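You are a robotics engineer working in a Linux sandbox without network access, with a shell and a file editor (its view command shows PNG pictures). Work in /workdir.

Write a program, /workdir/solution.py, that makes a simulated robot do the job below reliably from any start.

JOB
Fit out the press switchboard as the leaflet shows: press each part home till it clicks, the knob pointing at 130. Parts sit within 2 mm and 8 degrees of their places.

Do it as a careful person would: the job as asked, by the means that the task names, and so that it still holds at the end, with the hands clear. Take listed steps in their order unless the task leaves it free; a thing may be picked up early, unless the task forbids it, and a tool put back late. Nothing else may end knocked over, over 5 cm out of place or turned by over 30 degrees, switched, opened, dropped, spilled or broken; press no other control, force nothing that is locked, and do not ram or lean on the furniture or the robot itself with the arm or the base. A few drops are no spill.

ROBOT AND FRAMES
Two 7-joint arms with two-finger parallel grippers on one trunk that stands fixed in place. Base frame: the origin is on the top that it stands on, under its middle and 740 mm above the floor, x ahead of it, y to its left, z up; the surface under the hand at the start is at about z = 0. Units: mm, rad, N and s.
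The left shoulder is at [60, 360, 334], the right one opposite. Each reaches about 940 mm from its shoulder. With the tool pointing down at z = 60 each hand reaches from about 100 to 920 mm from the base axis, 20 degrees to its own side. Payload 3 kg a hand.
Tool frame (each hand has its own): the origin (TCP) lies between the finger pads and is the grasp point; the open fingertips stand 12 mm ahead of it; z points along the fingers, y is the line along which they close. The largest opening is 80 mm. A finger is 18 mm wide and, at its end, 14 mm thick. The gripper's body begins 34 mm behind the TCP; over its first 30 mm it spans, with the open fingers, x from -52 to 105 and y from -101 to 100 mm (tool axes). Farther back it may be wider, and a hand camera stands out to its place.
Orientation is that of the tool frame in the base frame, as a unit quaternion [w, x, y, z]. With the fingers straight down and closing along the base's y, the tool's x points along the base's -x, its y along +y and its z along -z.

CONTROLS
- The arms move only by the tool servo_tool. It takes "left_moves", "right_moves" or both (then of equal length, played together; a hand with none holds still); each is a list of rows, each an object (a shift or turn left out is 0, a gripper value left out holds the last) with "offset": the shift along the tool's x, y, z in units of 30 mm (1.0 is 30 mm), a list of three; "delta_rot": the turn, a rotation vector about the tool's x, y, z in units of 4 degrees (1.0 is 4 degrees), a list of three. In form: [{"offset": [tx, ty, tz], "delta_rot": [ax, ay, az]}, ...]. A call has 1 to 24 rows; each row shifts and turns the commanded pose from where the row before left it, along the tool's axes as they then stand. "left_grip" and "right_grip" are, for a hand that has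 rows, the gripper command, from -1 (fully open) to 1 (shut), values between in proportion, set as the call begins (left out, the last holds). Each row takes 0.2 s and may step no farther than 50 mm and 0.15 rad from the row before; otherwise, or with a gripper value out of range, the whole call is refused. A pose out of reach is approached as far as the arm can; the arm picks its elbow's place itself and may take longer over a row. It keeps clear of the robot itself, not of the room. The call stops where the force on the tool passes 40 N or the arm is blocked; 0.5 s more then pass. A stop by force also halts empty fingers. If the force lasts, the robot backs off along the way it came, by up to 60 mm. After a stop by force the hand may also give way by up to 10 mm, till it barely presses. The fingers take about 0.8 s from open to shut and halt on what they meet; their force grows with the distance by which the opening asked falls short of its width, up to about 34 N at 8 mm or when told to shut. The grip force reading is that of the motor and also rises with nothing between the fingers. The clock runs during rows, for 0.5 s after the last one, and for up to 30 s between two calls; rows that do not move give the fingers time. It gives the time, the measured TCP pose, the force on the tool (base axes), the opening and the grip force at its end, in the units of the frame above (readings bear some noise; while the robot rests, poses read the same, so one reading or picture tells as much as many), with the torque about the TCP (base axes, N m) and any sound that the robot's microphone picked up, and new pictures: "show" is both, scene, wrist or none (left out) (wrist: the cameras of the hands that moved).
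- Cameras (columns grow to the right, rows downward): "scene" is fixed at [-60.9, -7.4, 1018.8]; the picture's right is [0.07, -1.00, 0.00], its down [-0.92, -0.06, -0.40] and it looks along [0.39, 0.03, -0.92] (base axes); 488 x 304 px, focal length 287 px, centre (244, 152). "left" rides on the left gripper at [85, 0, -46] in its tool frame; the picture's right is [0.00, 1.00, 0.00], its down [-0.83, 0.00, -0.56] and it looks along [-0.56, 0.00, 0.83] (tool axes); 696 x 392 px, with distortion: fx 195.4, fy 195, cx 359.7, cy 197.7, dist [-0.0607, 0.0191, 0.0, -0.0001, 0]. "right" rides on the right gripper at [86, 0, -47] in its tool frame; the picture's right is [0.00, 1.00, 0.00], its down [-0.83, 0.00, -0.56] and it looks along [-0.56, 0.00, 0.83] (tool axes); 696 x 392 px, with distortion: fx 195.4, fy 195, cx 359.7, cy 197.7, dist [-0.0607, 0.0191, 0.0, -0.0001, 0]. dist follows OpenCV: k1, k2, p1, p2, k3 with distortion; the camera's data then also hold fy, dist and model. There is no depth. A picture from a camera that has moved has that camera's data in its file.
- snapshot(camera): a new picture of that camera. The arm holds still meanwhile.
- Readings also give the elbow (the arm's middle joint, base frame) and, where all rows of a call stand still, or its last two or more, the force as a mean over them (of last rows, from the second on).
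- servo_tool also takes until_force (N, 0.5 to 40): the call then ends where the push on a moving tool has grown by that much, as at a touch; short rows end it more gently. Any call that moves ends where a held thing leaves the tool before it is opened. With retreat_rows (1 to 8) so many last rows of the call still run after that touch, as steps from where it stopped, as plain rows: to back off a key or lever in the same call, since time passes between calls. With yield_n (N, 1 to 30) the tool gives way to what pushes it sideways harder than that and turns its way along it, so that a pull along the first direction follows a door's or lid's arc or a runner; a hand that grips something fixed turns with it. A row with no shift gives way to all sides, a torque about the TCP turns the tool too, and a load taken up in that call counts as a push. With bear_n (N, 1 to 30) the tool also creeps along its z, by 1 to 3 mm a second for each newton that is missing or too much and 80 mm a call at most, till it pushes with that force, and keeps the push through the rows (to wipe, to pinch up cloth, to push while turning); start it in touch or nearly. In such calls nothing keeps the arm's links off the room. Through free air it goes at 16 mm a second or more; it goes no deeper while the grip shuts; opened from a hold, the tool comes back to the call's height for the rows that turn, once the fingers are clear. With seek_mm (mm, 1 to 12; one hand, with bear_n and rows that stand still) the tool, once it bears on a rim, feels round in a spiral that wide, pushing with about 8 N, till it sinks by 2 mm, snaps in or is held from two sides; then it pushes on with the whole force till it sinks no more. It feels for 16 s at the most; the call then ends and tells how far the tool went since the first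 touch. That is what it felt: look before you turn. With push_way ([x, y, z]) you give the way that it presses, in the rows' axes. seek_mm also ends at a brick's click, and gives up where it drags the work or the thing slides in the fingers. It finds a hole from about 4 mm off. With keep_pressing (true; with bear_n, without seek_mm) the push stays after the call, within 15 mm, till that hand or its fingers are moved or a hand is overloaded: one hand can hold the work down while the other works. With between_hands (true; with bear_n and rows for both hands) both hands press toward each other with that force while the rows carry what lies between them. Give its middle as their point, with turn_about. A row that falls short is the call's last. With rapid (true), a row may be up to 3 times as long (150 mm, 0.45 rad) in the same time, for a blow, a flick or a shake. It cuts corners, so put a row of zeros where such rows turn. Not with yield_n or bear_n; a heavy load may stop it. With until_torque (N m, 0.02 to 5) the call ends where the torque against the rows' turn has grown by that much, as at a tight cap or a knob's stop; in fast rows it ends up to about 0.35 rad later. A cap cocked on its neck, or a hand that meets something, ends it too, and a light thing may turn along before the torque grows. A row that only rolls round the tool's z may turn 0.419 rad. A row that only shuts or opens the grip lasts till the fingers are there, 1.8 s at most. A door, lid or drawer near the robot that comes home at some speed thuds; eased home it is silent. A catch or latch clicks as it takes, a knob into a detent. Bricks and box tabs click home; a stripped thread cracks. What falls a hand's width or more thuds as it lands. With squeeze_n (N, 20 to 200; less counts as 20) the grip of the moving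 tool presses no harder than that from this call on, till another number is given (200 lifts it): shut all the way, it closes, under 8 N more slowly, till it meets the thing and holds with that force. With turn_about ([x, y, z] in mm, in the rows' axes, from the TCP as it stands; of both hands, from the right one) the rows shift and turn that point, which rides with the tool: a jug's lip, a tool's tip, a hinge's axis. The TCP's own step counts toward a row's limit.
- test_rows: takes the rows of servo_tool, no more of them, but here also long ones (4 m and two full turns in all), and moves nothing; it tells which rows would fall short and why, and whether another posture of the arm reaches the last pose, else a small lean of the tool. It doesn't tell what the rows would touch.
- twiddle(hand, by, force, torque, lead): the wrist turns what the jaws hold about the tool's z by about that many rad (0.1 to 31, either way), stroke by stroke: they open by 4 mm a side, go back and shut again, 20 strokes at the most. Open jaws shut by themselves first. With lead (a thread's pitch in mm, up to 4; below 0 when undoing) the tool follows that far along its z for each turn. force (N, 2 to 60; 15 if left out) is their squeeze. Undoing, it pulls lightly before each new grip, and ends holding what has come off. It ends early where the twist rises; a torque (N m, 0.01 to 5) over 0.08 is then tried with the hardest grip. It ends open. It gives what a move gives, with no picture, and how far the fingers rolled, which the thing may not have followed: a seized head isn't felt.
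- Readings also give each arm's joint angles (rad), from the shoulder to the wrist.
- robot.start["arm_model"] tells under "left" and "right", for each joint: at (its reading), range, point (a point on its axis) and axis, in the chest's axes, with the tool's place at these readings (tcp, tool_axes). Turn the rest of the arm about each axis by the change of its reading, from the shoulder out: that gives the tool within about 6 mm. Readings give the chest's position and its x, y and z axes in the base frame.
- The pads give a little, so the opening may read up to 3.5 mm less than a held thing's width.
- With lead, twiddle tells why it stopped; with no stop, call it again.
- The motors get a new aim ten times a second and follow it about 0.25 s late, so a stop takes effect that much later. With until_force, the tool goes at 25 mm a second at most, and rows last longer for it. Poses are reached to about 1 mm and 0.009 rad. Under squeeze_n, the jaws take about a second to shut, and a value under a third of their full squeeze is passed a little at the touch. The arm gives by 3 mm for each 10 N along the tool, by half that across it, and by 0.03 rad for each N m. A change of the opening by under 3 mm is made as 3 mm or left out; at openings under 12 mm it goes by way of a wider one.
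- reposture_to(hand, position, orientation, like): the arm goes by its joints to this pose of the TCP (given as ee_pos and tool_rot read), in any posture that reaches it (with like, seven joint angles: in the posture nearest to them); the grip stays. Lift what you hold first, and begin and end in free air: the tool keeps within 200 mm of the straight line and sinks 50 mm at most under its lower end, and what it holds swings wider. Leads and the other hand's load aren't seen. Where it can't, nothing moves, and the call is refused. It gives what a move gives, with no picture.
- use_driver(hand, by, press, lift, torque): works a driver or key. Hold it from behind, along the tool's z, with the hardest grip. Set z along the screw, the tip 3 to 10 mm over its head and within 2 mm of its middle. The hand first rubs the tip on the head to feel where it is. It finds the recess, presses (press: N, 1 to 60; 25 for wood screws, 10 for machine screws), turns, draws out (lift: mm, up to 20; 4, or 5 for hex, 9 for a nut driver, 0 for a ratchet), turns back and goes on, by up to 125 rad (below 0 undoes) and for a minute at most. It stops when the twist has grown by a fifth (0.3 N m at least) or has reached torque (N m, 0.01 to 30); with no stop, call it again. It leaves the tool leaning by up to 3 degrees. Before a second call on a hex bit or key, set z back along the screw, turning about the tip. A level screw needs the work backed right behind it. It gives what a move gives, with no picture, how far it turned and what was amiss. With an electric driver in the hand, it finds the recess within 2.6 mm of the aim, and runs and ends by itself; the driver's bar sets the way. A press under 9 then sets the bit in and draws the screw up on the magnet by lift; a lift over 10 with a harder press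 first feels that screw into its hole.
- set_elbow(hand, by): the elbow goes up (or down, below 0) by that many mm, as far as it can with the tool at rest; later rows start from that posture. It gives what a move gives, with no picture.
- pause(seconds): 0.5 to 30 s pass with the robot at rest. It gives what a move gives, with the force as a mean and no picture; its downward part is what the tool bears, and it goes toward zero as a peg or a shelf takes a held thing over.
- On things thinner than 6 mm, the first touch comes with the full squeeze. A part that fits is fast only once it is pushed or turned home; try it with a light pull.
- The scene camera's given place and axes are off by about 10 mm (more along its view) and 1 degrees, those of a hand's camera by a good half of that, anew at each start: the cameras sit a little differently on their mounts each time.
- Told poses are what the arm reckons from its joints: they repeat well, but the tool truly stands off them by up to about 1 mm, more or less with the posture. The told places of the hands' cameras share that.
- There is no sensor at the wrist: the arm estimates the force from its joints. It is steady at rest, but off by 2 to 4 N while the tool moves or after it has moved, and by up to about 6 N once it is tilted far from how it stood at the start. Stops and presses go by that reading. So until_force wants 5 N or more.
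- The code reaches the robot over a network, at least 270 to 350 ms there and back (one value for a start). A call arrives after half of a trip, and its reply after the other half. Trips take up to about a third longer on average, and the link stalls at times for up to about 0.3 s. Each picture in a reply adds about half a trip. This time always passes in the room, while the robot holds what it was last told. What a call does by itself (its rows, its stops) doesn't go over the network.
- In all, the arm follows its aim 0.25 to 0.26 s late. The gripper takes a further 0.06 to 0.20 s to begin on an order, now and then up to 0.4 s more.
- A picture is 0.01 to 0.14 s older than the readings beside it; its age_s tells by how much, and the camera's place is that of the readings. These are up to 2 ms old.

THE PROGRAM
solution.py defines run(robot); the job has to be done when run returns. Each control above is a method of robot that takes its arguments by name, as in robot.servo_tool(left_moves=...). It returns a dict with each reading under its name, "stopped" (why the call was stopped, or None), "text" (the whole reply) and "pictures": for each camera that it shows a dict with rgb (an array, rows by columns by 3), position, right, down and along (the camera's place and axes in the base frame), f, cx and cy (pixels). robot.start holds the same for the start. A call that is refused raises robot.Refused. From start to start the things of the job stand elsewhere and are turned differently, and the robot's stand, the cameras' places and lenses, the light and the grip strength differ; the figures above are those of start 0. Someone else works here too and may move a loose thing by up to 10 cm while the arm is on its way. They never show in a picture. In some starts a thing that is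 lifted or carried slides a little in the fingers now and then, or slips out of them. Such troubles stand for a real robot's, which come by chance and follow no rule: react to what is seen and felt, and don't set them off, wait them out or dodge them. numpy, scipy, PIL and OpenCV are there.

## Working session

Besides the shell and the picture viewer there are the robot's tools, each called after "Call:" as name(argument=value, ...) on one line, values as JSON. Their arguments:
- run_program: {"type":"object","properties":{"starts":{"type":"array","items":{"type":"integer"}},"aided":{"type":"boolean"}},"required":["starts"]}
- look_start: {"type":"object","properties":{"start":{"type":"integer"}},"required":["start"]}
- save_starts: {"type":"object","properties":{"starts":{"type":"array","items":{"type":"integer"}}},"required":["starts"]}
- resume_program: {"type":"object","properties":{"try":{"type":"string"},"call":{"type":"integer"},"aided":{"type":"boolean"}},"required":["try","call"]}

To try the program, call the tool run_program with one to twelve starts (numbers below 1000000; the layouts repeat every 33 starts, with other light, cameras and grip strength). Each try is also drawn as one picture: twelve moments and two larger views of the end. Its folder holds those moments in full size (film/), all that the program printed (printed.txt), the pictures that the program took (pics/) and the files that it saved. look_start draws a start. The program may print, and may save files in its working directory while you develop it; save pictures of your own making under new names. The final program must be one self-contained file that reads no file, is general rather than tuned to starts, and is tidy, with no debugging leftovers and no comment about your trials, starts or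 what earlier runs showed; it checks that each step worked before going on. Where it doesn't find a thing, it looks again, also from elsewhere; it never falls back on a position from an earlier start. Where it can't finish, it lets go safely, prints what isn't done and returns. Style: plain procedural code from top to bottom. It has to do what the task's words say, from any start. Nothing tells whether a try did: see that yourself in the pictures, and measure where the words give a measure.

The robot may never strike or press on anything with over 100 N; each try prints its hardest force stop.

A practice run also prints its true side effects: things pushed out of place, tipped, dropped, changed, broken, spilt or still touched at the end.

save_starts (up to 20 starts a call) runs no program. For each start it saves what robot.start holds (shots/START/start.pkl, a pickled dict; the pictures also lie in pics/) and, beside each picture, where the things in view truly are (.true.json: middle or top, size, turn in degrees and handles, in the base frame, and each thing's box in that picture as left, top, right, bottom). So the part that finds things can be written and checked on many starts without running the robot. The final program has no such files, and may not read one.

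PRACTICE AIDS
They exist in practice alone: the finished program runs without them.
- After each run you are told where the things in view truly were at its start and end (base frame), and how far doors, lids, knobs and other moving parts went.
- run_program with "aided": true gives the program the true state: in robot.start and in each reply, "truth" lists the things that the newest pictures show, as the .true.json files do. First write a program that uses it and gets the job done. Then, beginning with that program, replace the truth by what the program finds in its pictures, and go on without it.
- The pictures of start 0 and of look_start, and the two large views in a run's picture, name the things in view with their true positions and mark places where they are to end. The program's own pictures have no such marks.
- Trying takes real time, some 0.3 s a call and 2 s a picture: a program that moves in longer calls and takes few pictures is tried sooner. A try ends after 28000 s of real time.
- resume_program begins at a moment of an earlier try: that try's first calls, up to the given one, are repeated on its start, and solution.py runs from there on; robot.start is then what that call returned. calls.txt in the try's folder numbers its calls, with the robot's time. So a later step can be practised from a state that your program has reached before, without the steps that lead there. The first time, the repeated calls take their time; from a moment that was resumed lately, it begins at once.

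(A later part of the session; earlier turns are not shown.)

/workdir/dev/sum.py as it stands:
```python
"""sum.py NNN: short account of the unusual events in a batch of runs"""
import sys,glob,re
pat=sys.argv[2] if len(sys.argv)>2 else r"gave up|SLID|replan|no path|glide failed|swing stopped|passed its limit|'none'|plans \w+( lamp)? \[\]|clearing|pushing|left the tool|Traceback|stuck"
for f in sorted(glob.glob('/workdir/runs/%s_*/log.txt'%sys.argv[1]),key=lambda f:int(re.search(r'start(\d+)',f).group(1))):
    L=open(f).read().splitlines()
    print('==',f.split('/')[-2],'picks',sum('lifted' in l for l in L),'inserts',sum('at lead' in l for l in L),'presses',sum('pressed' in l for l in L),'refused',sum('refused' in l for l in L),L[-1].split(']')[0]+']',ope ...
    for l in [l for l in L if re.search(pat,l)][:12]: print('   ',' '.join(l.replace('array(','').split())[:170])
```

Call:
run_program(starts=[30,22,0,26,31,1,2,4,5,6,7,8], aided=true)

```text
start 30: the program ran to its end; ended at 350 s after 168 calls; force stops 0; side effects: none; picture: runs/023_start30/film.png
truly, at the start (base frame, mm): fuse carrier middle [303.0, -225.0, 24.0], turned -90.0 degrees; fuse carrier middle [212.0, -383.0, 20.0], turned -133.0 degrees; heater relay middle [291.0, -129.0, 27.0], turned -19.0 degrees; press timer middle [375.0, -119.0, 34.0], turned 117.0 degrees; red pilot lamp middle [185.0, -749.0, 11.0], turned 173.0 degrees; green pilot lamp middle [244.0, -660.0, 23.0], turned 126.0 degrees; heat knob middle [253.0, -775.0, 22.0], turned 50.0 degrees; terminal cover middle [454.0, -686.0, 23.0], turned -24.0 degrees; blue work shorts middle [626.0, -130.0, 33.0], its own corners (two of the hem, then the upper outer ends) [[574.0, -122.0, 1.0], [579.0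, -239.0, 1.0], [687.0, -253.0, 3.0], [714.0, -104.0, 3.0]], the middle of its top edge [643.0, -208.0, 1.0], 18% lying open; press switchboard middle [365.0, -470.0, 41.0], turned -90.0 degrees; electrical parts board middle [365.0, -470.0, 13.0], turned -90.0 degrees
truly, at the end (base frame, mm): fuse carrier middle [406.0, -408.0, 74.0], turned 90.0 degrees; fuse carrier middle [212.0, -383.0, 20.0], turned -133.0 degrees; heater relay middle [291.0, -129.0, 27.0], turned -16.0 degrees; press timer middle [375.0, -119.0, 34.0], turned 101.0 degrees; red pilot lamp middle [185.0, -749.0, 11.0], turned 173.0 degrees; green pilot lamp middle [244.0, -660.0, 23.0], turned 126.0 degrees; heat knob middle [253.0, -775.0, 22.0], turned 50.0 degrees; terminal cover middle [454.0, -686.0, 23.0], turned -24.0 degrees
Not done: fuse, relay, timer, red lamp, green lamp, knob, cover

start 22: the program crashed; ended at 378 s after 176 calls; force stops 2, the hardest at 43 N; side effects: plug case is still touched; picture: runs/023_start22/film.png
truly, at the start (base frame, mm): fuse carrier middle [459.0, 28.0, 12.0], turned 81.0 degrees; fuse carrier middle [272.0, -33.0, 24.0], turned -48.0 degrees; heater relay middle [450.0, -115.0, 27.0], turned -140.0 degrees; press timer middle [224.0, -347.0, 34.0], turned 177.0 degrees; red pilot lamp middle [204.0, -558.0, 16.0], turned 175.0 degrees; green pilot lamp middle [198.0, -620.0, 11.0], turned 158.0 degrees; heat knob middle [205.0, -715.0, 16.0], turned 84.0 degrees; terminal cover middle [430.0, -645.0, 23.0], turned -126.0 degrees; blue work shorts middle [626.0, -30.0, 33.0], its own corners (two of the hem, then the upper outer ends) [[574.0, -22.0, 1.0], [579.0, -139.0, 1.0], [687.0, -153.0, 3.0], [714.0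, -4.0, 3.0]], the middle of its top edge [642.0, -108.0, 1.0], 18% lying open; press switchboard middle [365.0, -370.0, 41.0], turned -90.0 degrees; green tray middle [380.0, 292.0, 20.0], turned -90.0 degrees; electrical parts board middle [365.0, -370.0, 13.0], turned -90.0 degrees
truly, at the end (base frame, mm): fuse carrier middle [459.0, 28.0, 12.0], turned 81.0 degrees; fuse carrier middle [407.0, -345.0, 66.0], turned 94.0 degrees; heater relay middle [450.0, -115.0, 27.0], turned -120.0 degrees; press timer middle [224.0, -347.0, 34.0], turned 177.0 degrees; red pilot lamp middle [204.0, -558.0, 16.0], turned 175.0 degrees; green pilot lamp middle [198.0, -620.0, 11.0], turned 158.0 degrees; heat knob middle [205.0, -715.0, 16.0], turned 84.0 degrees; terminal cover middle [430.0, -645.0, 23.0], turned -126.0 degrees; press switchboard middle [365.0, -370.0, 41.0], turned -90.0 degrees; electrical parts board middle [365.0, -370.0, 13.0], turned -90.0 degrees; switchboard leaflet middle [629.0, -588.0, 133.0], turned -89.0 degrees; blue work shorts middle [626.0, -30.0, 33.0], its own corners (two of the hem, then the upper outer ends) [[574.0, -22.0, 1.0], [579.0, -139.0, 1.0], [687.0, -153.0, 3.0], [714.0, -4.0, 3.0]], the middle of its top edge [642.0, -108.0, 1.0], 18% lying open; wooden stacking cup middle [310.0, 640.0, 17.0], turned -90.0 degrees
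Traceback (most recent call last):
  File "solution.py", line 1794, in run
    while to_do and fit_part(job, to_do[0][0]):
                    ~~~~~~~~^^^^^^^^^^^^^^^^^^
  File "solution.py", line 1769, in fit_part
    deliver(job, part, leg)
    ~~~~~~~^^^^^^^^^^^^^^^^
  File "solution.py", line 1737, in deliver
    elif seat_part(job, part, hand, grasp, leg["target"]):
         ~~~~~~~~~^^^^^^^^^^^^^^^^^^^^^^^^^^^^^^^^^^^^^^^
  File "solution.py", line 1719, in seat_part
    press_home(job, part)
    ~~~~~~~~~~^^^^^^^^^^^
  File "solution.py", line 1682, in press_home
    hold_still(job, hand, 8, bear_n=force)
    ~~~~~~~~~~^^^^^^^^^^^^^^^^^^^^^^^^^^^^
  File "solution.py", line 494, in hold_still
    return note_reply(job, hand, job["robot"].servo_tool(**{hand + "_moves": [{}] * rows}, **options), job["aim"][hand])
                                 ~~~~~~~~~~~~~~~~~~~~~~~^^^^^^^^^^^^^^^^^^^^^^^^^^^^^^^^^^^^^^^^^^^^^
Refused: 35 is not a number from 1 to 30

start 0: the program ran to its end; ended at 1208 s after 605 calls; force stops 0; side effects: none; picture: runs/023_start0/film.png
truly, at the start (base frame, mm): fuse carrier middle [212.0, 181.0, 20.0], turned 131.0 degrees; fuse carrier middle [242.0, 266.0, 24.0], turned -20.0 degrees; heater relay middle [451.0, 354.0, 27.0], turned 76.0 degrees; press timer middle [425.0, 190.0, 49.0], turned -90.0 degrees; red pilot lamp middle [191.0, -266.0, 15.0], turned -10.0 degrees; green pilot lamp middle [312.0, -387.0, 23.0], turned -62.0 degrees; heat knob middle [244.0, -317.0, 22.0], turned -95.0 degrees; terminal cover middle [334.0, -232.0, 23.0], turned 59.0 degrees; switchboard leaflet middle [620.0, -235.0, 133.0], turned -91.0 degrees; blue work shorts middle [626.0, 319.0, 33.0], its own corners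 (two of the hem, then the upper outer ends) [[574.0, 328.0, 1.0], [579.0, 211.0, 1.0], [687.0, 197.0, 3.0], [714.0, 346.0, 3.0]], the middle of its top edge [642.0, 241.0, 1.0], 18% lying open; press switchboard middle [365.0, -20.0, 41.0], turned -90.0 degrees
truly, at the end (base frame, mm): fuse carrier middle [405.0, 92.0, 74.0], turned -90.0 degrees; fuse carrier middle [406.0, 42.0, 74.0], turned 90.0 degrees; heater relay middle [410.0, -30.0, 82.0], turned -90.0 degrees; press timer middle [411.0, -112.0, 89.0], turned -90.0 degrees; red pilot lamp middle [317.0, 92.0, 70.0], turned -103.0 degrees; green pilot lamp middle [317.0, 42.0, 70.0], turned 123.0 degrees; heat knob middle [313.0, -30.0, 65.0], turned -89.0 degrees; terminal cover middle [313.0, -112.0, 63.0], turned 90.0 degrees
All parts have clicked home.

start 26: the program ran to its end; ended at 1276 s after 627 calls; force stops 0; side effects: none; picture: runs/023_start26/film.png
truly, at the start (base frame, mm): fuse carrier middle [449.0, 256.0, 24.0], turned -90.0 degrees; fuse carrier middle [292.0, 436.0, 24.0], turned 60.0 degrees; heater relay middle [385.0, 377.0, 27.0], turned 110.0 degrees; press timer middle [219.0, 180.0, 33.0], turned -180.0 degrees; red pilot lamp middle [240.0, -261.0, 23.0], turned -162.0 degrees; green pilot lamp middle [199.0, -107.0, 15.0], turned -157.0 degrees; heat knob middle [204.0, -206.0, 10.0], turned -75.0 degrees; terminal cover middle [370.0, -126.0, 23.0], turned -30.0 degrees; switchboard leaflet middle [623.0, -128.0, 133.0], turned -92.0 degrees; blue work shorts middle [626.0, 419.0, 33.0], its own corners (two of the hem, then the upper outer ends) [[574.0, 428.0, 1.0], [579.0, 311.0, 1.0], [687.0, 297.0, 3.0], [714.0, 446.0, 3.0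]], the middle of its top edge [642.0, 341.0, 1.0], 18% lying open; press switchboard middle [365.0, 80.0, 41.0], turned -90.0 degrees; electrical parts board middle [365.0, 80.0, 13.0], turned -90.0 degrees
truly, at the end (base frame, mm): fuse carrier middle [405.0, 192.0, 74.0], turned 90.0 degrees; fuse carrier middle [405.0, 142.0, 74.0], turned 90.0 degrees; heater relay middle [410.0, 70.0, 82.0], turned -90.0 degrees; press timer middle [410.0, -12.0, 89.0], turned -90.0 degrees; red pilot lamp middle [317.0, 192.0, 70.0], turned -141.0 degrees; green pilot lamp middle [317.0, 142.0, 70.0], turned -51.0 degrees; heat knob middle [313.0, 70.0, 65.0], turned -86.0 degrees; terminal cover middle [313.0, -12.0, 63.0], turned -90.0 degrees
All parts have clicked home.

start 31: the program ran to its end; ended at 939 s after 474 calls; force stops 0; side effects: none; picture: runs/023_start31/film.png
truly, at the start (base frame, mm): fuse carrier middle [201.0, 140.0, 14.0], turned 142.0 degrees; fuse carrier middle [234.0, 263.0, 24.0], turned -68.0 degrees; heater relay middle [232.0, 327.0, 27.0], turned -165.0 degrees; press timer middle [377.0, 394.0, 34.0], turned 133.0 degrees; red pilot lamp middle [191.0, -56.0, 11.0], turned -122.0 degrees; green pilot lamp middle [231.0, -113.0, 23.0], turned 88.0 degrees; heat knob middle [253.0, -327.0, 10.0], turned -109.0 degrees; terminal cover middle [383.0, -121.0, 23.0], turned 65.0 degrees; switchboard leaflet middle [619.0, -107.0, 133.0], turned -90.0 degrees; press switchboard middle [365.0, 80.0, 41.0], turned -90.0 degrees; blue work shorts middle [626.0, 420.0, 33.0], its own corners (two of the hem, then the upper outer ends) [[573.0, 428.0, 1.0], [578.0, 311.0, 1.0], [687.0, 297.0, 3.0], [714.0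, 446.0, 3.0]], the middle of its top edge [642.0, 342.0, 1.0], 18% lying open; electrical parts board middle [365.0, 80.0, 13.0], turned -90.0 degrees
truly, at the end (base frame, mm): fuse carrier middle [405.0, 142.0, 74.0], turned -90.0 degrees; fuse carrier middle [405.0, 192.0, 74.0], turned 90.0 degrees; heater relay middle [410.0, 70.0, 82.0], turned -90.0 degrees; press timer middle [410.0, -12.0, 89.0], turned -90.0 degrees; red pilot lamp middle [317.0, 192.0, 70.0], turned -16.0 degrees; green pilot lamp middle [317.0, 142.0, 70.0], turned 142.0 degrees; heat knob middle [313.0, 70.0, 65.0], turned -89.0 degrees; terminal cover middle [313.0, -12.0, 63.0], turned -90.0 degrees
All parts have clicked home.

start 1: the program ran to its end; ended at 1087 s after 527 calls; force stops 0; side effects: none; picture: runs/023_start1/film.png
truly, at the start (base frame, mm): fuse carrier middle [386.0, 181.0, 24.0], turned -158.0 degrees; fuse carrier middle [346.0, 313.0, 24.0], turned 126.0 degrees; heater relay middle [253.0, 322.0, 27.0], turned -142.0 degrees; press timer middle [198.0, 191.0, 28.0], turned 180.0 degrees; red pilot lamp middle [312.0, -353.0, 23.0], turned 0.0 degrees; green pilot lamp middle [271.0, -267.0, 23.0], turned 153.0 degrees; heat knob middle [271.0, -431.0, 10.0], turned 129.0 degrees; terminal cover middle [362.0, -207.0, 23.0], turned -24.0 degrees; switchboard leaflet middle [623.0, -196.0, 133.0], turned -88.0 degrees; press switchboard middle [365.0, -20.0, 41.0], turned -90.0 degrees; electrical parts board middle [365.0, -20.0, 13.0], turned -90.0 degrees; blue work shorts middle [626.0, 319.0, 33.0], its own corners (two of the hem, then the upper outer ends) [[574.0, 328.0, 1.0], [579.0, 211.0, 1.0], [687.0, 197.0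, 3.0], [714.0, 346.0, 3.0]], the middle of its top edge [642.0, 241.0, 1.0], 18% lying open
truly, at the end (base frame, mm): fuse carrier middle [406.0, 92.0, 74.0], turned 90.0 degrees; fuse carrier middle [406.0, 42.0, 74.0], turned 90.0 degrees; heater relay middle [410.0, -30.0, 82.0], turned -90.0 degrees; press timer middle [410.0, -112.0, 89.0], turned -90.0 degrees; red pilot lamp middle [317.0, 92.0, 70.0], turned -129.0 degrees; green pilot lamp middle [317.0, 42.0, 70.0], turned -174.0 degrees; heat knob middle [313.0, -30.0, 65.0], turned -102.0 degrees; terminal cover middle [313.0, -112.0, 63.0], turned -90.0 degrees
All parts have clicked home.

start 2: the program ran to its end; ended at 799 s after 404 calls; force stops 0; side effects: none; picture: runs/023_start2/film.png
truly, at the start (base frame, mm): fuse carrier middle [303.0, -136.0, 24.0], turned 142.0 degrees; fuse carrier middle [207.0, -272.0, 14.0], turned 175.0 degrees; heater relay middle [362.0, -289.0, 27.0], turned -61.0 degrees; press timer middle [445.0, -108.0, 34.0], turned 73.0 degrees; red pilot lamp middle [161.0, -787.0, 11.0], turned 22.0 degrees; green pilot lamp middle [272.0, -739.0, 23.0], turned -75.0 degrees; heat knob middle [284.0, -844.0, 22.0], turned 106.0 degrees; terminal cover middle [399.0, -748.0, 23.0], turned 94.0 degrees; blue work shorts middle [626.0, -130.0, 33.0], its own corners (two of the hem, then the upper outer ends) [[574.0, -122.0, 1.0], [579.0, -239.0, 1.0], [687.0, -253.0, 3.0], [714.0, -104.0, 3.0]], the middle of its top edge [643.0, -208.0, 1.0], 18% lying open; press switchboard middle [365.0, -470.0, 41.0], turned -90.0 degrees; electrical parts board middle [365.0, -470.0, 13.0], turned -90.0 degrees; switchboard leaflet middle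 [627.0, -644.0, 133.0], turned -92.0 degrees
truly, at the end (base frame, mm): fuse carrier middle [406.0, -408.0, 74.0], turned 90.0 degrees; fuse carrier middle [406.0, -358.0, 75.0], turned 90.0 degrees; heater relay middle [410.0, -480.0, 82.0], turned -90.0 degrees; press timer middle [411.0, -561.0, 89.0], turned -90.0 degrees; red pilot lamp middle [317.0, -358.0, 70.0], turned -179.0 degrees; green pilot lamp middle [317.0, -408.0, 70.0], turned 59.0 degrees; heat knob middle [313.0, -480.0, 65.0], turned -90.0 degrees; terminal cover middle [313.0, -562.0, 63.0], turned 90.0 degrees
All parts have clicked home.

start 4: the program ran to its end; ended at 1234 s after 596 calls; force stops 0; side effects: none; picture: runs/023_start4/film.png
truly, at the start (base frame, mm): fuse carrier middle [289.0, 312.0, 24.0], turned -162.0 degrees; fuse carrier middle [193.0, 283.0, 19.0], turned 141.0 degrees; heater relay middle [390.0, 327.0, 27.0], turned 17.0 degrees; press timer middle [374.0, 187.0, 34.0], turned 174.0 degrees; red pilot lamp middle [282.0, -396.0, 23.0], turned 150.0 degrees; green pilot lamp middle [244.0, -345.0, 23.0], turned 37.0 degrees; heat knob middle [261.0, -295.0, 22.0], turned 111.0 degrees; terminal cover middle [408.0, -288.0, 23.0], turned 19.0 degrees; switchboard leaflet middle [624.0, -244.0, 133.0], turned -90.0 degrees; blue work shorts middle [626.0, 319.0, 33.0], its own corners (two of the hem, then the upper outer ends) [[574.0, 328.0, 1.0], [579.0, 211.0, 1.0], [687.0, 197.0, 3.0], [714.0, 346.0, 3.0]], the middle of its top edge [642.0, 241.0, 1.0], 18% lying open; press switchboard middle [365.0, -20.0, 41.0], turned -90.0 degrees; electrical parts board middle [365.0, -20.0, 13.0], turned -90.0 degrees
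truly, at the end (base frame, mm): fuse carrier middle [406.0, 42.0, 74.0], turned 90.0 degrees; fuse carrier middle [406.0, 92.0, 74.0], turned 90.0 degrees; heater relay middle [411.0, -30.0, 82.0], turned -90.0 degrees; press timer middle [411.0, -112.0, 89.0], turned -90.0 degrees; red pilot lamp middle [317.0, 92.0, 70.0], turned -124.0 degrees; green pilot lamp middle [317.0, 42.0, 70.0], turned 85.0 degrees; heat knob middle [313.0, -30.0, 65.0], turned -90.0 degrees; terminal cover middle [313.0, -112.0, 63.0], turned 90.0 degrees
All parts have clicked home.

start 5: the program ran to its end; ended at 1224 s after 614 calls; force stops 0; side effects: none; picture: runs/023_start5/film.png
truly, at the start (base frame, mm): fuse carrier middle [186.0, -100.0, 24.0], turned -79.0 degrees; fuse carrier middle [385.0, -33.0, 22.0], turned 56.0 degrees; heater relay middle [296.0, -246.0, 28.0], turned -48.0 degrees; press timer middle [193.0, -194.0, 34.0], turned 163.0 degrees; red pilot lamp middle [200.0, -625.0, 23.0], turned -57.0 degrees; green pilot lamp middle [255.0, -728.0, 23.0], turned -23.0 degrees; heat knob middle [163.0, -772.0, 17.0], turned -157.0 degrees; terminal cover middle [325.0, -680.0, 23.0], turned 148.0 degrees; blue work shorts middle [576.0, -81.0, 33.0], its own corners (two of the hem, then the upper outer ends) [[524.0, -72.0, 1.0], [529.0, -189.0, 1.0], [637.0, -203.0, 3.0], [664.0, -54.0, 3.0]], the middle of its top edge [592.0, -159.0, 1.0], 18% lying open
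truly, at the end (base frame, mm): fuse carrier middle [355.0, -358.0, 74.0], turned 90.0 degrees; fuse carrier middle [356.0, -308.0, 74.0], turned 90.0 degrees; heater relay middle [360.0, -430.0, 82.0], turned -90.0 degrees; press timer middle [360.0, -512.0, 89.0], turned -90.0 degrees; red pilot lamp middle [267.0, -308.0, 70.0], turned 87.0 degrees; green pilot lamp middle [267.0, -358.0, 70.0], turned 131.0 degrees; heat knob middle [263.0, -430.0, 65.0], turned -90.0 degrees; terminal cover middle [263.0, -512.0, 63.0], turned -90.0 degrees; wooden stacking cup middle [260.0, 590.0, 17.0], turned -90.0 degrees
All parts have clicked home.

start 6: the program ran to its end; ended at 1196 s after 591 calls; force stops 0; side effects: none; picture: runs/023_start6/film.png
truly, at the start (base frame, mm): fuse carrier middle [206.0, 244.0, 12.0], turned 0.0 degrees; fuse carrier middle [260.0, 384.0, 24.0], turned -63.0 degrees; heater relay middle [411.0, 477.0, 22.0], turned 90.0 degrees; press timer middle [372.0, 298.0, 34.0], turned 99.0 degrees; red pilot lamp middle [272.0, -92.0, 23.0], turned 129.0 degrees; green pilot lamp middle [239.0, -213.0, 23.0], turned 71.0 degrees; heat knob middle [242.0, -320.0, 16.0], turned 176.0 degrees; terminal cover middle [404.0, -111.0, 23.0], turned -122.0 degrees; switchboard leaflet middle [623.0, -151.0, 133.0], turned -90.0 degrees; blue work shorts middle [626.0, 420.0, 33.0], its own corners (two of the hem, then the upper outer ends) [[573.0, 428.0, 1.0], [578.0, 311.0, 1.0], [687.0, 297.0, 3.0], [714.0, 446.0, 3.0]], the middle of its top edge [642.0, 342.0, 1.0], 18% lying open; press switchboard middle [365.0, 80.0, 41.0], turned -90.0 degrees; electrical parts board middle [365.0, 80.0, 13.0], turned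 -90.0 degrees
truly, at the end (base frame, mm): fuse carrier middle [406.0, 142.0, 74.0], turned 90.0 degrees; fuse carrier middle [405.0, 192.0, 74.0], turned -90.0 degrees; heater relay middle [410.0, 70.0, 82.0], turned -90.0 degrees; press timer middle [410.0, -12.0, 89.0], turned -90.0 degrees; red pilot lamp middle [317.0, 192.0, 70.0], turned -171.0 degrees; green pilot lamp middle [317.0, 142.0, 70.0], turned -145.0 degrees; heat knob middle [313.0, 70.0, 65.0], turned -89.0 degrees; terminal cover middle [313.0, -12.0, 63.0], turned 90.0 degrees
All parts have clicked home.

start 7: the program ran to its end; ended at 1985 s after 1090 calls; force stops 0; side effects: none; picture: runs/023_start7/film.png
truly, at the start (base frame, mm): fuse carrier middle [327.0, 4.0, 24.0], turned -62.0 degrees; fuse carrier middle [361.0, -156.0, 24.0], turned 9.0 degrees; heater relay middle [248.0, -178.0, 27.0], turned 168.0 degrees; press timer middle [425.0, -160.0, 49.0], turned -90.0 degrees; red pilot lamp middle [237.0, -611.0, 23.0], turned 139.0 degrees; green pilot lamp middle [262.0, -811.0, 11.0], turned 40.0 degrees; heat knob middle [288.0, -659.0, 22.0], turned -32.0 degrees; terminal cover middle [463.0, -594.0, 23.0], turned -174.0 degrees; switchboard leaflet middle [617.0, -587.0, 133.0], turned -91.0 degrees; press switchboard middle [365.0, -370.0, 41.0], turned -90.0 degrees; blue work shorts middle [626.0, -30.0, 33.0], its own corners (two of the hem, then the upper outer ends) [[574.0, -22.0, 1.0], [579.0, -139.0, 1.0], [687.0, -153.0, 3.0], [714.0, -4.0, 3.0]], the middle of its top edge [642.0, -108.0, 1.0], 18% lying open; electrical parts board middle [365.0, -370.0, 13.0], turned -90.0 degrees
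truly, at the end (base frame, mm): fuse carrier middle [406.0, -308.0, 74.0], turned 90.0 degrees; fuse carrier middle [406.0, -258.0, 74.0], turned 90.0 degrees; heater relay middle [410.0, -380.0, 82.0], turned -90.0 degrees; press timer middle [410.0, -462.0, 89.0], turned -90.0 degrees; red pilot lamp middle [317.0, -258.0, 70.0], turned 143.0 degrees; green pilot lamp middle [317.0, -308.0, 70.0], turned 17.0 degrees; heat knob middle [313.0, -380.0, 65.0], turned -91.0 degrees; terminal cover middle [313.0, -462.0, 63.0], turned 89.0 degrees; wooden stacking cup middle [310.0, 640.0, 17.0], turned -90.0 degrees
All parts have clicked home.

start 8: the program ran to its end; ended at 848 s after 425 calls; force stops 0; side effects: none; picture: runs/023_start8/film.png
truly, at the start (base frame, mm): fuse carrier middle [401.0, -12.0, 24.0], turned -109.0 degrees; fuse carrier middle [230.0, -133.0, 26.0], turned 92.0 degrees; heater relay middle [337.0, -41.0, 28.0], turned 167.0 degrees; press timer middle [425.0, -152.0, 34.0], turned 15.0 degrees; red pilot lamp middle [232.0, -607.0, 23.0], turned -73.0 degrees; green pilot lamp middle [186.0, -798.0, 11.0], turned 98.0 degrees; heat knob middle [204.0, -694.0, 22.0], turned 116.0 degrees; terminal cover middle [316.0, -626.0, 23.0], turned 22.0 degrees; blue work shorts middle [576.0, -31.0, 33.0], its own corners (two of the hem, then the upper outer ends) [[524.0, -22.0, 1.0], [529.0, -139.0, 1.0], [637.0, -153.0, 3.0], [664.0, -4.0, 3.0]], the middle of its top edge [592.0, -109.0, 1.0], 18% lying open
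truly, at the end (base frame, mm): fuse carrier middle [355.0, -258.0, 74.0], turned 90.0 degrees; fuse carrier middle [355.0, -308.0, 74.0], turned -90.0 degrees; heater relay middle [360.0, -380.0, 82.0], turned -90.0 degrees; press timer middle [360.0, -462.0, 89.0], turned -90.0 degrees; red pilot lamp middle [267.0, -258.0, 70.0], turned 85.0 degrees; green pilot lamp middle [267.0, -308.0, 70.0], turned -45.0 degrees; heat knob middle [263.0, -380.0, 65.0], turned -90.0 degrees; terminal cover middle [263.0, -462.0, 63.0], turned 90.0 degrees; wooden stacking cup middle [260.0, 640.0, 17.0], turned -90.0 degrees
All parts have clicked home.
```

```bash
cd /workdir; python dev/sum.py 023 | cut -c1-190; grep -n "pointer" -A3 runs/023_start1/log.txt | cut -c1-220 | tail -14;  grep "pointer" -A2 runs/023_start26/log.txt | cut -c1-220 | tail -5
```

```text
== 023_start0 picks 15 inserts 8 presses 7 refused 4 [1198|137|v98] All parts have clicked home.
    [261|47|v39] clearing timer left w44 cost 1.6 b8>b8 az-0 lay [-220. -100. 11.] [-0. -0. -1.] THEN left w44 cost 0.5 b0>b0 az110
    [446|61|v55] gave up fuse 0.0 False [157.2 218.4 95.5] ['snap'] stopped in row 5 (left hand): the held thing left the tool; the commanded pose is now the measured one
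    [686|76|v67] swing stopped left [ 0.6 0.2 0.6 2.3 -0.2 0.7 -0.8] [0.588, 0.241, 0.621, 2.318, -0.223, 0.644, -0.775] stopped (left hand): the held thing left the tool; th
    [687|76|v67] gave up timer 0.0 False [ 238.4 -130.4 158.4] ['snap', 'thud'] stopped (left hand): the held thing left the tool; the commanded pose is now the measured one
    [870|112|v81] in hand 0.13 -22 SLID
    [870|112|v81] replan none
    [880|112|v81] gave up red lamp 20.7 True [ 189.9 -270. 108.4] ['snap'] None
== 023_start1 picks 12 inserts 8 presses 6 refused 2 [1076|99|v84] All parts have clicked home.
== 023_start2 picks 9 inserts 8 presses 5 refused 1 [789|60|v72] All parts have clicked home.
== 023_start4 picks 15 inserts 8 presses 7 refused 9 [1223|119|v82] All parts have clicked home.
    [214|41|v37] clearing relay left w36 cost 6.3 b26>b26 az60 lay [-228. 26. 15.] [-0. 1. -0.] THEN right w36 cost 4.2 c30>b60 az-90
    [346|63|v41] clearing timer left w44 cost 4.0 c38>b52 az-0 lay [-220. 140. 11.] [-0. -0. -1.] THEN right w44 cost 0.6 b0>b0 az50
    [660|88|v56] gave up fuse 12.0 False [365.1 342. 114.4] ['snap'] stopped in row 5 (left hand): the held thing left the tool; the commanded pose is now the measured one
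== 023_start5 picks 16 inserts 8 presses 6 refused 1 [1215|124|v88] All parts have clicked home.
    [59|4|v8] glide failed left None [2. 0.3 4.3] [-0.6 0.7 -0.6]
    [764|89|v62] in hand 0.18 -11 SLID
    [764|89|v62] replan none
    [771|89|v62] gave up red lamp 23.5 True [ 196.7 -629.6 120.3] ['snap'] None
    [1066|114|v79] in hand 0.21 -26 SLID
    [1066|117|v79] replan right w32 cost 4.4 b24>b24 az-80 lay [-220. -240. 0.] [-0. -0. -1.] THEN right w32 cost 3.0 b24>b24 az-0
== 023_start6 picks 15 inserts 8 presses 5 refused 1 [1185|121|v93] All parts have clicked home.
    [348|60|v43] clearing timer left w44 cost 4.7 b18>b18 az-30 lay [-240. -29. 22.] [-0. 1. -0.] THEN right w44 cost 2.0 b38>c52 az-90
== 023_start7 picks 22 inserts 18 presses 5 refused 91 [1973|167|v141] All parts have clicked home.
    [272|40|v39] clearing timer right w44 cost 1.8 b19>b20 az-0 lay [ 40. -320. 23.] [-0. -0. -1.] THEN right w44 cost 0.4 b8>b8 az0
    [625|85|v55] in hand 0.11 -25 SLID
    [625|85|v55] replan none
    [633|85|v55] gave up red lamp 24.2 True [ 233.5 -613.1 119.2] ['snap'] None
    [814|94|v65] glide failed left None [ 2.6 43.3 22.5] [ 4.8 -1.4 -0.3]
    [816|94|v65] glide failed left None [11.2 16.5 27.4] [ 0.3 -1.8 0.7]
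    [817|94|v65] glide failed left None [12. 16.8 27.4] [ 0.3 -1.8 0.7]
    [819|94|v65] glide failed left None [ 8.1 19.6 23.2] [ 1. -2.2 7.8]
    [820|94|v65] glide failed left None [ 8.1 19.6 23.2] [ 1. -2.2 7.8]
    [822|94|v65] glide failed left None [ 8.1 19.6 23.2] [ 1. -2.2 7.8]
    [831|94|v65] glide failed left None [19.4 -3.7 42.5] [-2.6 -3.4 -6.3]
    [832|94|v65] glide failed left None [26.3 -0.5 32.6] [-2.3 -2.2 -1.6]
== 023_start8 picks 10 inserts 9 presses 6 refused 0 [837|57|v63] All parts have clicked home.
== 023_start22 picks 2 inserts 2 presses 0 refused 1 [374|31|v44] raise Refused(got["refused"])
Refused: 35 is not a number from 1 to 30
== 023_start26 picks 14 inserts 10 presses 8 refused 9 [1266|96|v80] All parts have clicked home.
    [103|10|v17] glide failed left stopped in row 2 (left hand): the arm was blocked (arm near the robot's body); the commanded pose is now the measured one [37.3 26.1 7.1] [
    [520|37|v48] replan left w36 cost 4.7 b46>b46 az60 lay [ -8. 326. 27.] [-0. 1. -0.] THEN left w36 cost 2.4 b50>c40 az-90
    [640|46|v53] glide failed left stopped in row 11 (left hand): the arm was blocked (arm near the robot's body); the commanded pose is now the measured one [10.4 4.9 7.9] [
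    [650|46|v53] glide failed left stopped in row 12 (left hand): the arm was blocked (arm near the robot's body); the commanded pose is now the measured one [7. 3.9 5.5] [ 2
    [661|46|v53] glide failed left stopped in row 1 (left hand): the arm was blocked (arm near the robot's body); the commanded pose is now the measured one [50.6 26.4 21.7] 
== 023_start30 picks 2 inserts 1 presses 1 refused 0 [340|41|v43] Not done: fuse, relay, timer, red lamp, green lamp, knob, cover
    [340|41|v43] plans fuse ['none']
== 023_start31 picks 10 inserts 8 presses 7 refused 7 [927|68|v62] All parts have clicked home.
    [551|49|v48] glide failed left None [ 6.1 -13.6 7.7] [-3.6 -1.9 -2.7]
    [832|64|v58] glide failed right None [ 0.1 0.1 -0.6] [0.1 0.2 0.2]
    [836|64|v58] glide failed right None [0.3 0.2 0.1] [-0. 0.1 -0. ]
157:[897|86|v72]   pointer [(-83, np.float64(5.9)), (-41, np.float64(-12.0))] 0.19
158-[900|86|v72]   at lead [-0.4  0.1 -0.1] [ 0.1 -0.   0. ] None
159-[903|86|v72]   pushed [-0.9 -0.4  3.8] [ 0.1 -0.5  0.2] [] stopped in row 10 (right hand): it sank and bears again, or is held from two sides; the commanded pose is now the measured one  turn about the tool's z of: [
160-[916|86|v72]   touched [-0.1  0.5  0.4] [-0.2 -0.1 -0. ] [] [0.1, -0.7, 0.9]
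[1171|93|v78]   pointer [(70, np.float64(0.2)), (70, np.float64(0.1))] 0.57
[1173|93|v78]   at lead [-0.9 -0.3  0.1] [-0.1  0.   0.2] None
[1182|93|v78]   pushed [-0.8  0.3  1.2] [-0.2 -0.4 -0.1] [] stopped in row 10 (left hand): it sank and bears again, or is held from two sides; the commanded pose is now the measured one he tool's z of: [5.061, -1.571] / 
```

```bash
cd /workdir; grep -v "still\|carry\|refused" runs/023_start22/log.txt | tail -32 | sed 's/array(//g' | cut -c1-230
```

```text
[101|10|v18] measured fuse left 0.58 ([ 95. , 396.7,  10.9]), [ 0. , -1. ,  0.3]), [264])
[101|10|v18] sightings relay [[ 91.4, 264.4])]
[120|11|v21] measured relay left 0.43 ([ 85.4, 254.6,  26.5]), [ 0.,  1., -0.]), [138, 65, 63, 57])
[120|11|v21] sightings timer [[-148.8,   25.9]), [235.3, 401.1])]
[134|13|v24] measured timer right 0.40 ([-141.7,   23. ,   32.5]), [-0.,  1., -0.]), [91, 73, 62, 24, 21, 12, -26, -73])
[134|13|v24] sightings red lamp [[-161.1, -177.3])]
[156|14|v27] measured red lamp right 0.43 ([-161.2, -188.5,   16.1]), [0.7, 0. , 0.8]), [66])
[156|14|v27] sightings green lamp [[-160.5, -242.9]), [170.3, 511.6])]
[170|15|v30] measured green lamp right 0.49 ([-167.6, -250.4,   10.7]), [0.8, 0.6, 0.1]), [94])
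[170|16|v30] sightings knob [[-163.8, -345.2])]
[190|17|v34] measured knob right 0.34 ([-161.1, -345.2,   15.7]), [ 0.7, -0.7,  0. ]), [44, 12, 8, -57, -64, -65, -66, -77, -90])
[190|18|v34] sightings cover [[  64.5, -277.6])]
[208|19|v37] measured cover right 0.58 ([  64.8, -275.6,   23.1]), [ 0., -0., -1.]), [222])
[208|27|v37] plans fuse ['left w60 cost 5.2 c2>c2 az120 lay [  4. 334.  25.] [-0.  -1.   0.3] THEN right w44 cost 4.0 b50>c56 az90', 'left w60 cost 5.6 b2>b2 az-90 lay [ -0. 333.  25.] [-0.  -1.   0.3] THEN right w44 cost 4.4 b50>
[234|27|v38]   at pick [ 0.4 -0.1  0.4] [-0.2  0.  -0.1] None [0.2, 0.5, -0.5]
[237|27|v38]   gripped 59.7 60.0 [0.5, 0.7, -0.8]
[238|27|v38]   lifted [-0.2  0.3 14.4] [-0.1 -0.  -0.1] None [-1.4, 1.1, -1.0]
[255|27|v38]   laid [-0.  -0.3  1.2] [-0.1 -0.1  0.3] None
[279|28|v41] measured fuse left 0.58 ([  0.2, 341.4,  23.1]), [-0. , -1. ,  0.3]), [247])
[279|31|v41] plans fuse ['right w44 cost 4.0 b50>c56 az90', 'left w60 cost 5.5 b6>b6 az-60 lay [-96. 334.  25.] [-0.  -1.   0.3] THEN right w44 cost 4.1 b50>c56 az90']
[303|31|v42]   at pick [0.8 0.1 0.2] [-0.1  0.2  0. ] None [0.7, 0.8, 3.4]
[306|31|v42]   gripped 43.3 44.0 [1.1, 0.3, 2.6]
[307|31|v42]   lifted [ 0.1  0.3 14.3] [-0.1  0.2  0. ] None [0.5, 0.3, 0.4]
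[320|31|v43]   in hand 0.36 32 
[320|31|v43]   board 0.43 [ 0.1 -0.2 -0. ] [ 0.  -0.  -0.1]
[324|31|v43]   at lead [-0.5 -0.6 -0.4] [ 0.1 -0.1  0.1] None
[342|31|v43]   pushed [-0.4 -0.6  9.8] [-0.3 -0.1  0.8] [] None s: [-0.557, 0.55, 1.072, 2.503, -1.183, 1.552, -3.276] / right_elbow: [267.2, -404.1, 582.9] / right joints allow a turn about the tool's z of: [5.411, -0.349] / the 
[343|31|v44]   in hand 0.31 10 
[343|31|v44]   board 0.42 [ 0.1  0.2 -0. ] [ 0.1 -0.1 -0. ]
[347|31|v44]   at lead [ 0.4 -0.1 -0.3] [ 0.4 -0.  -0.9] None
[360|31|v44]   pushed [ 2.3 -4.3  1.2] [-0.3 -0.  -2.7] [] stopped in row 10 (right hand): it sank and bears again, or is held from two sides; the commanded pose is now the measured one urn about the tool's z of: [5.411, -0.349] /
[374|31|v44]   touched [ 0.  -0.2 -2.4] [-0.1  0.   0.1] [] [-0.3, 0.7, 0.4]
```

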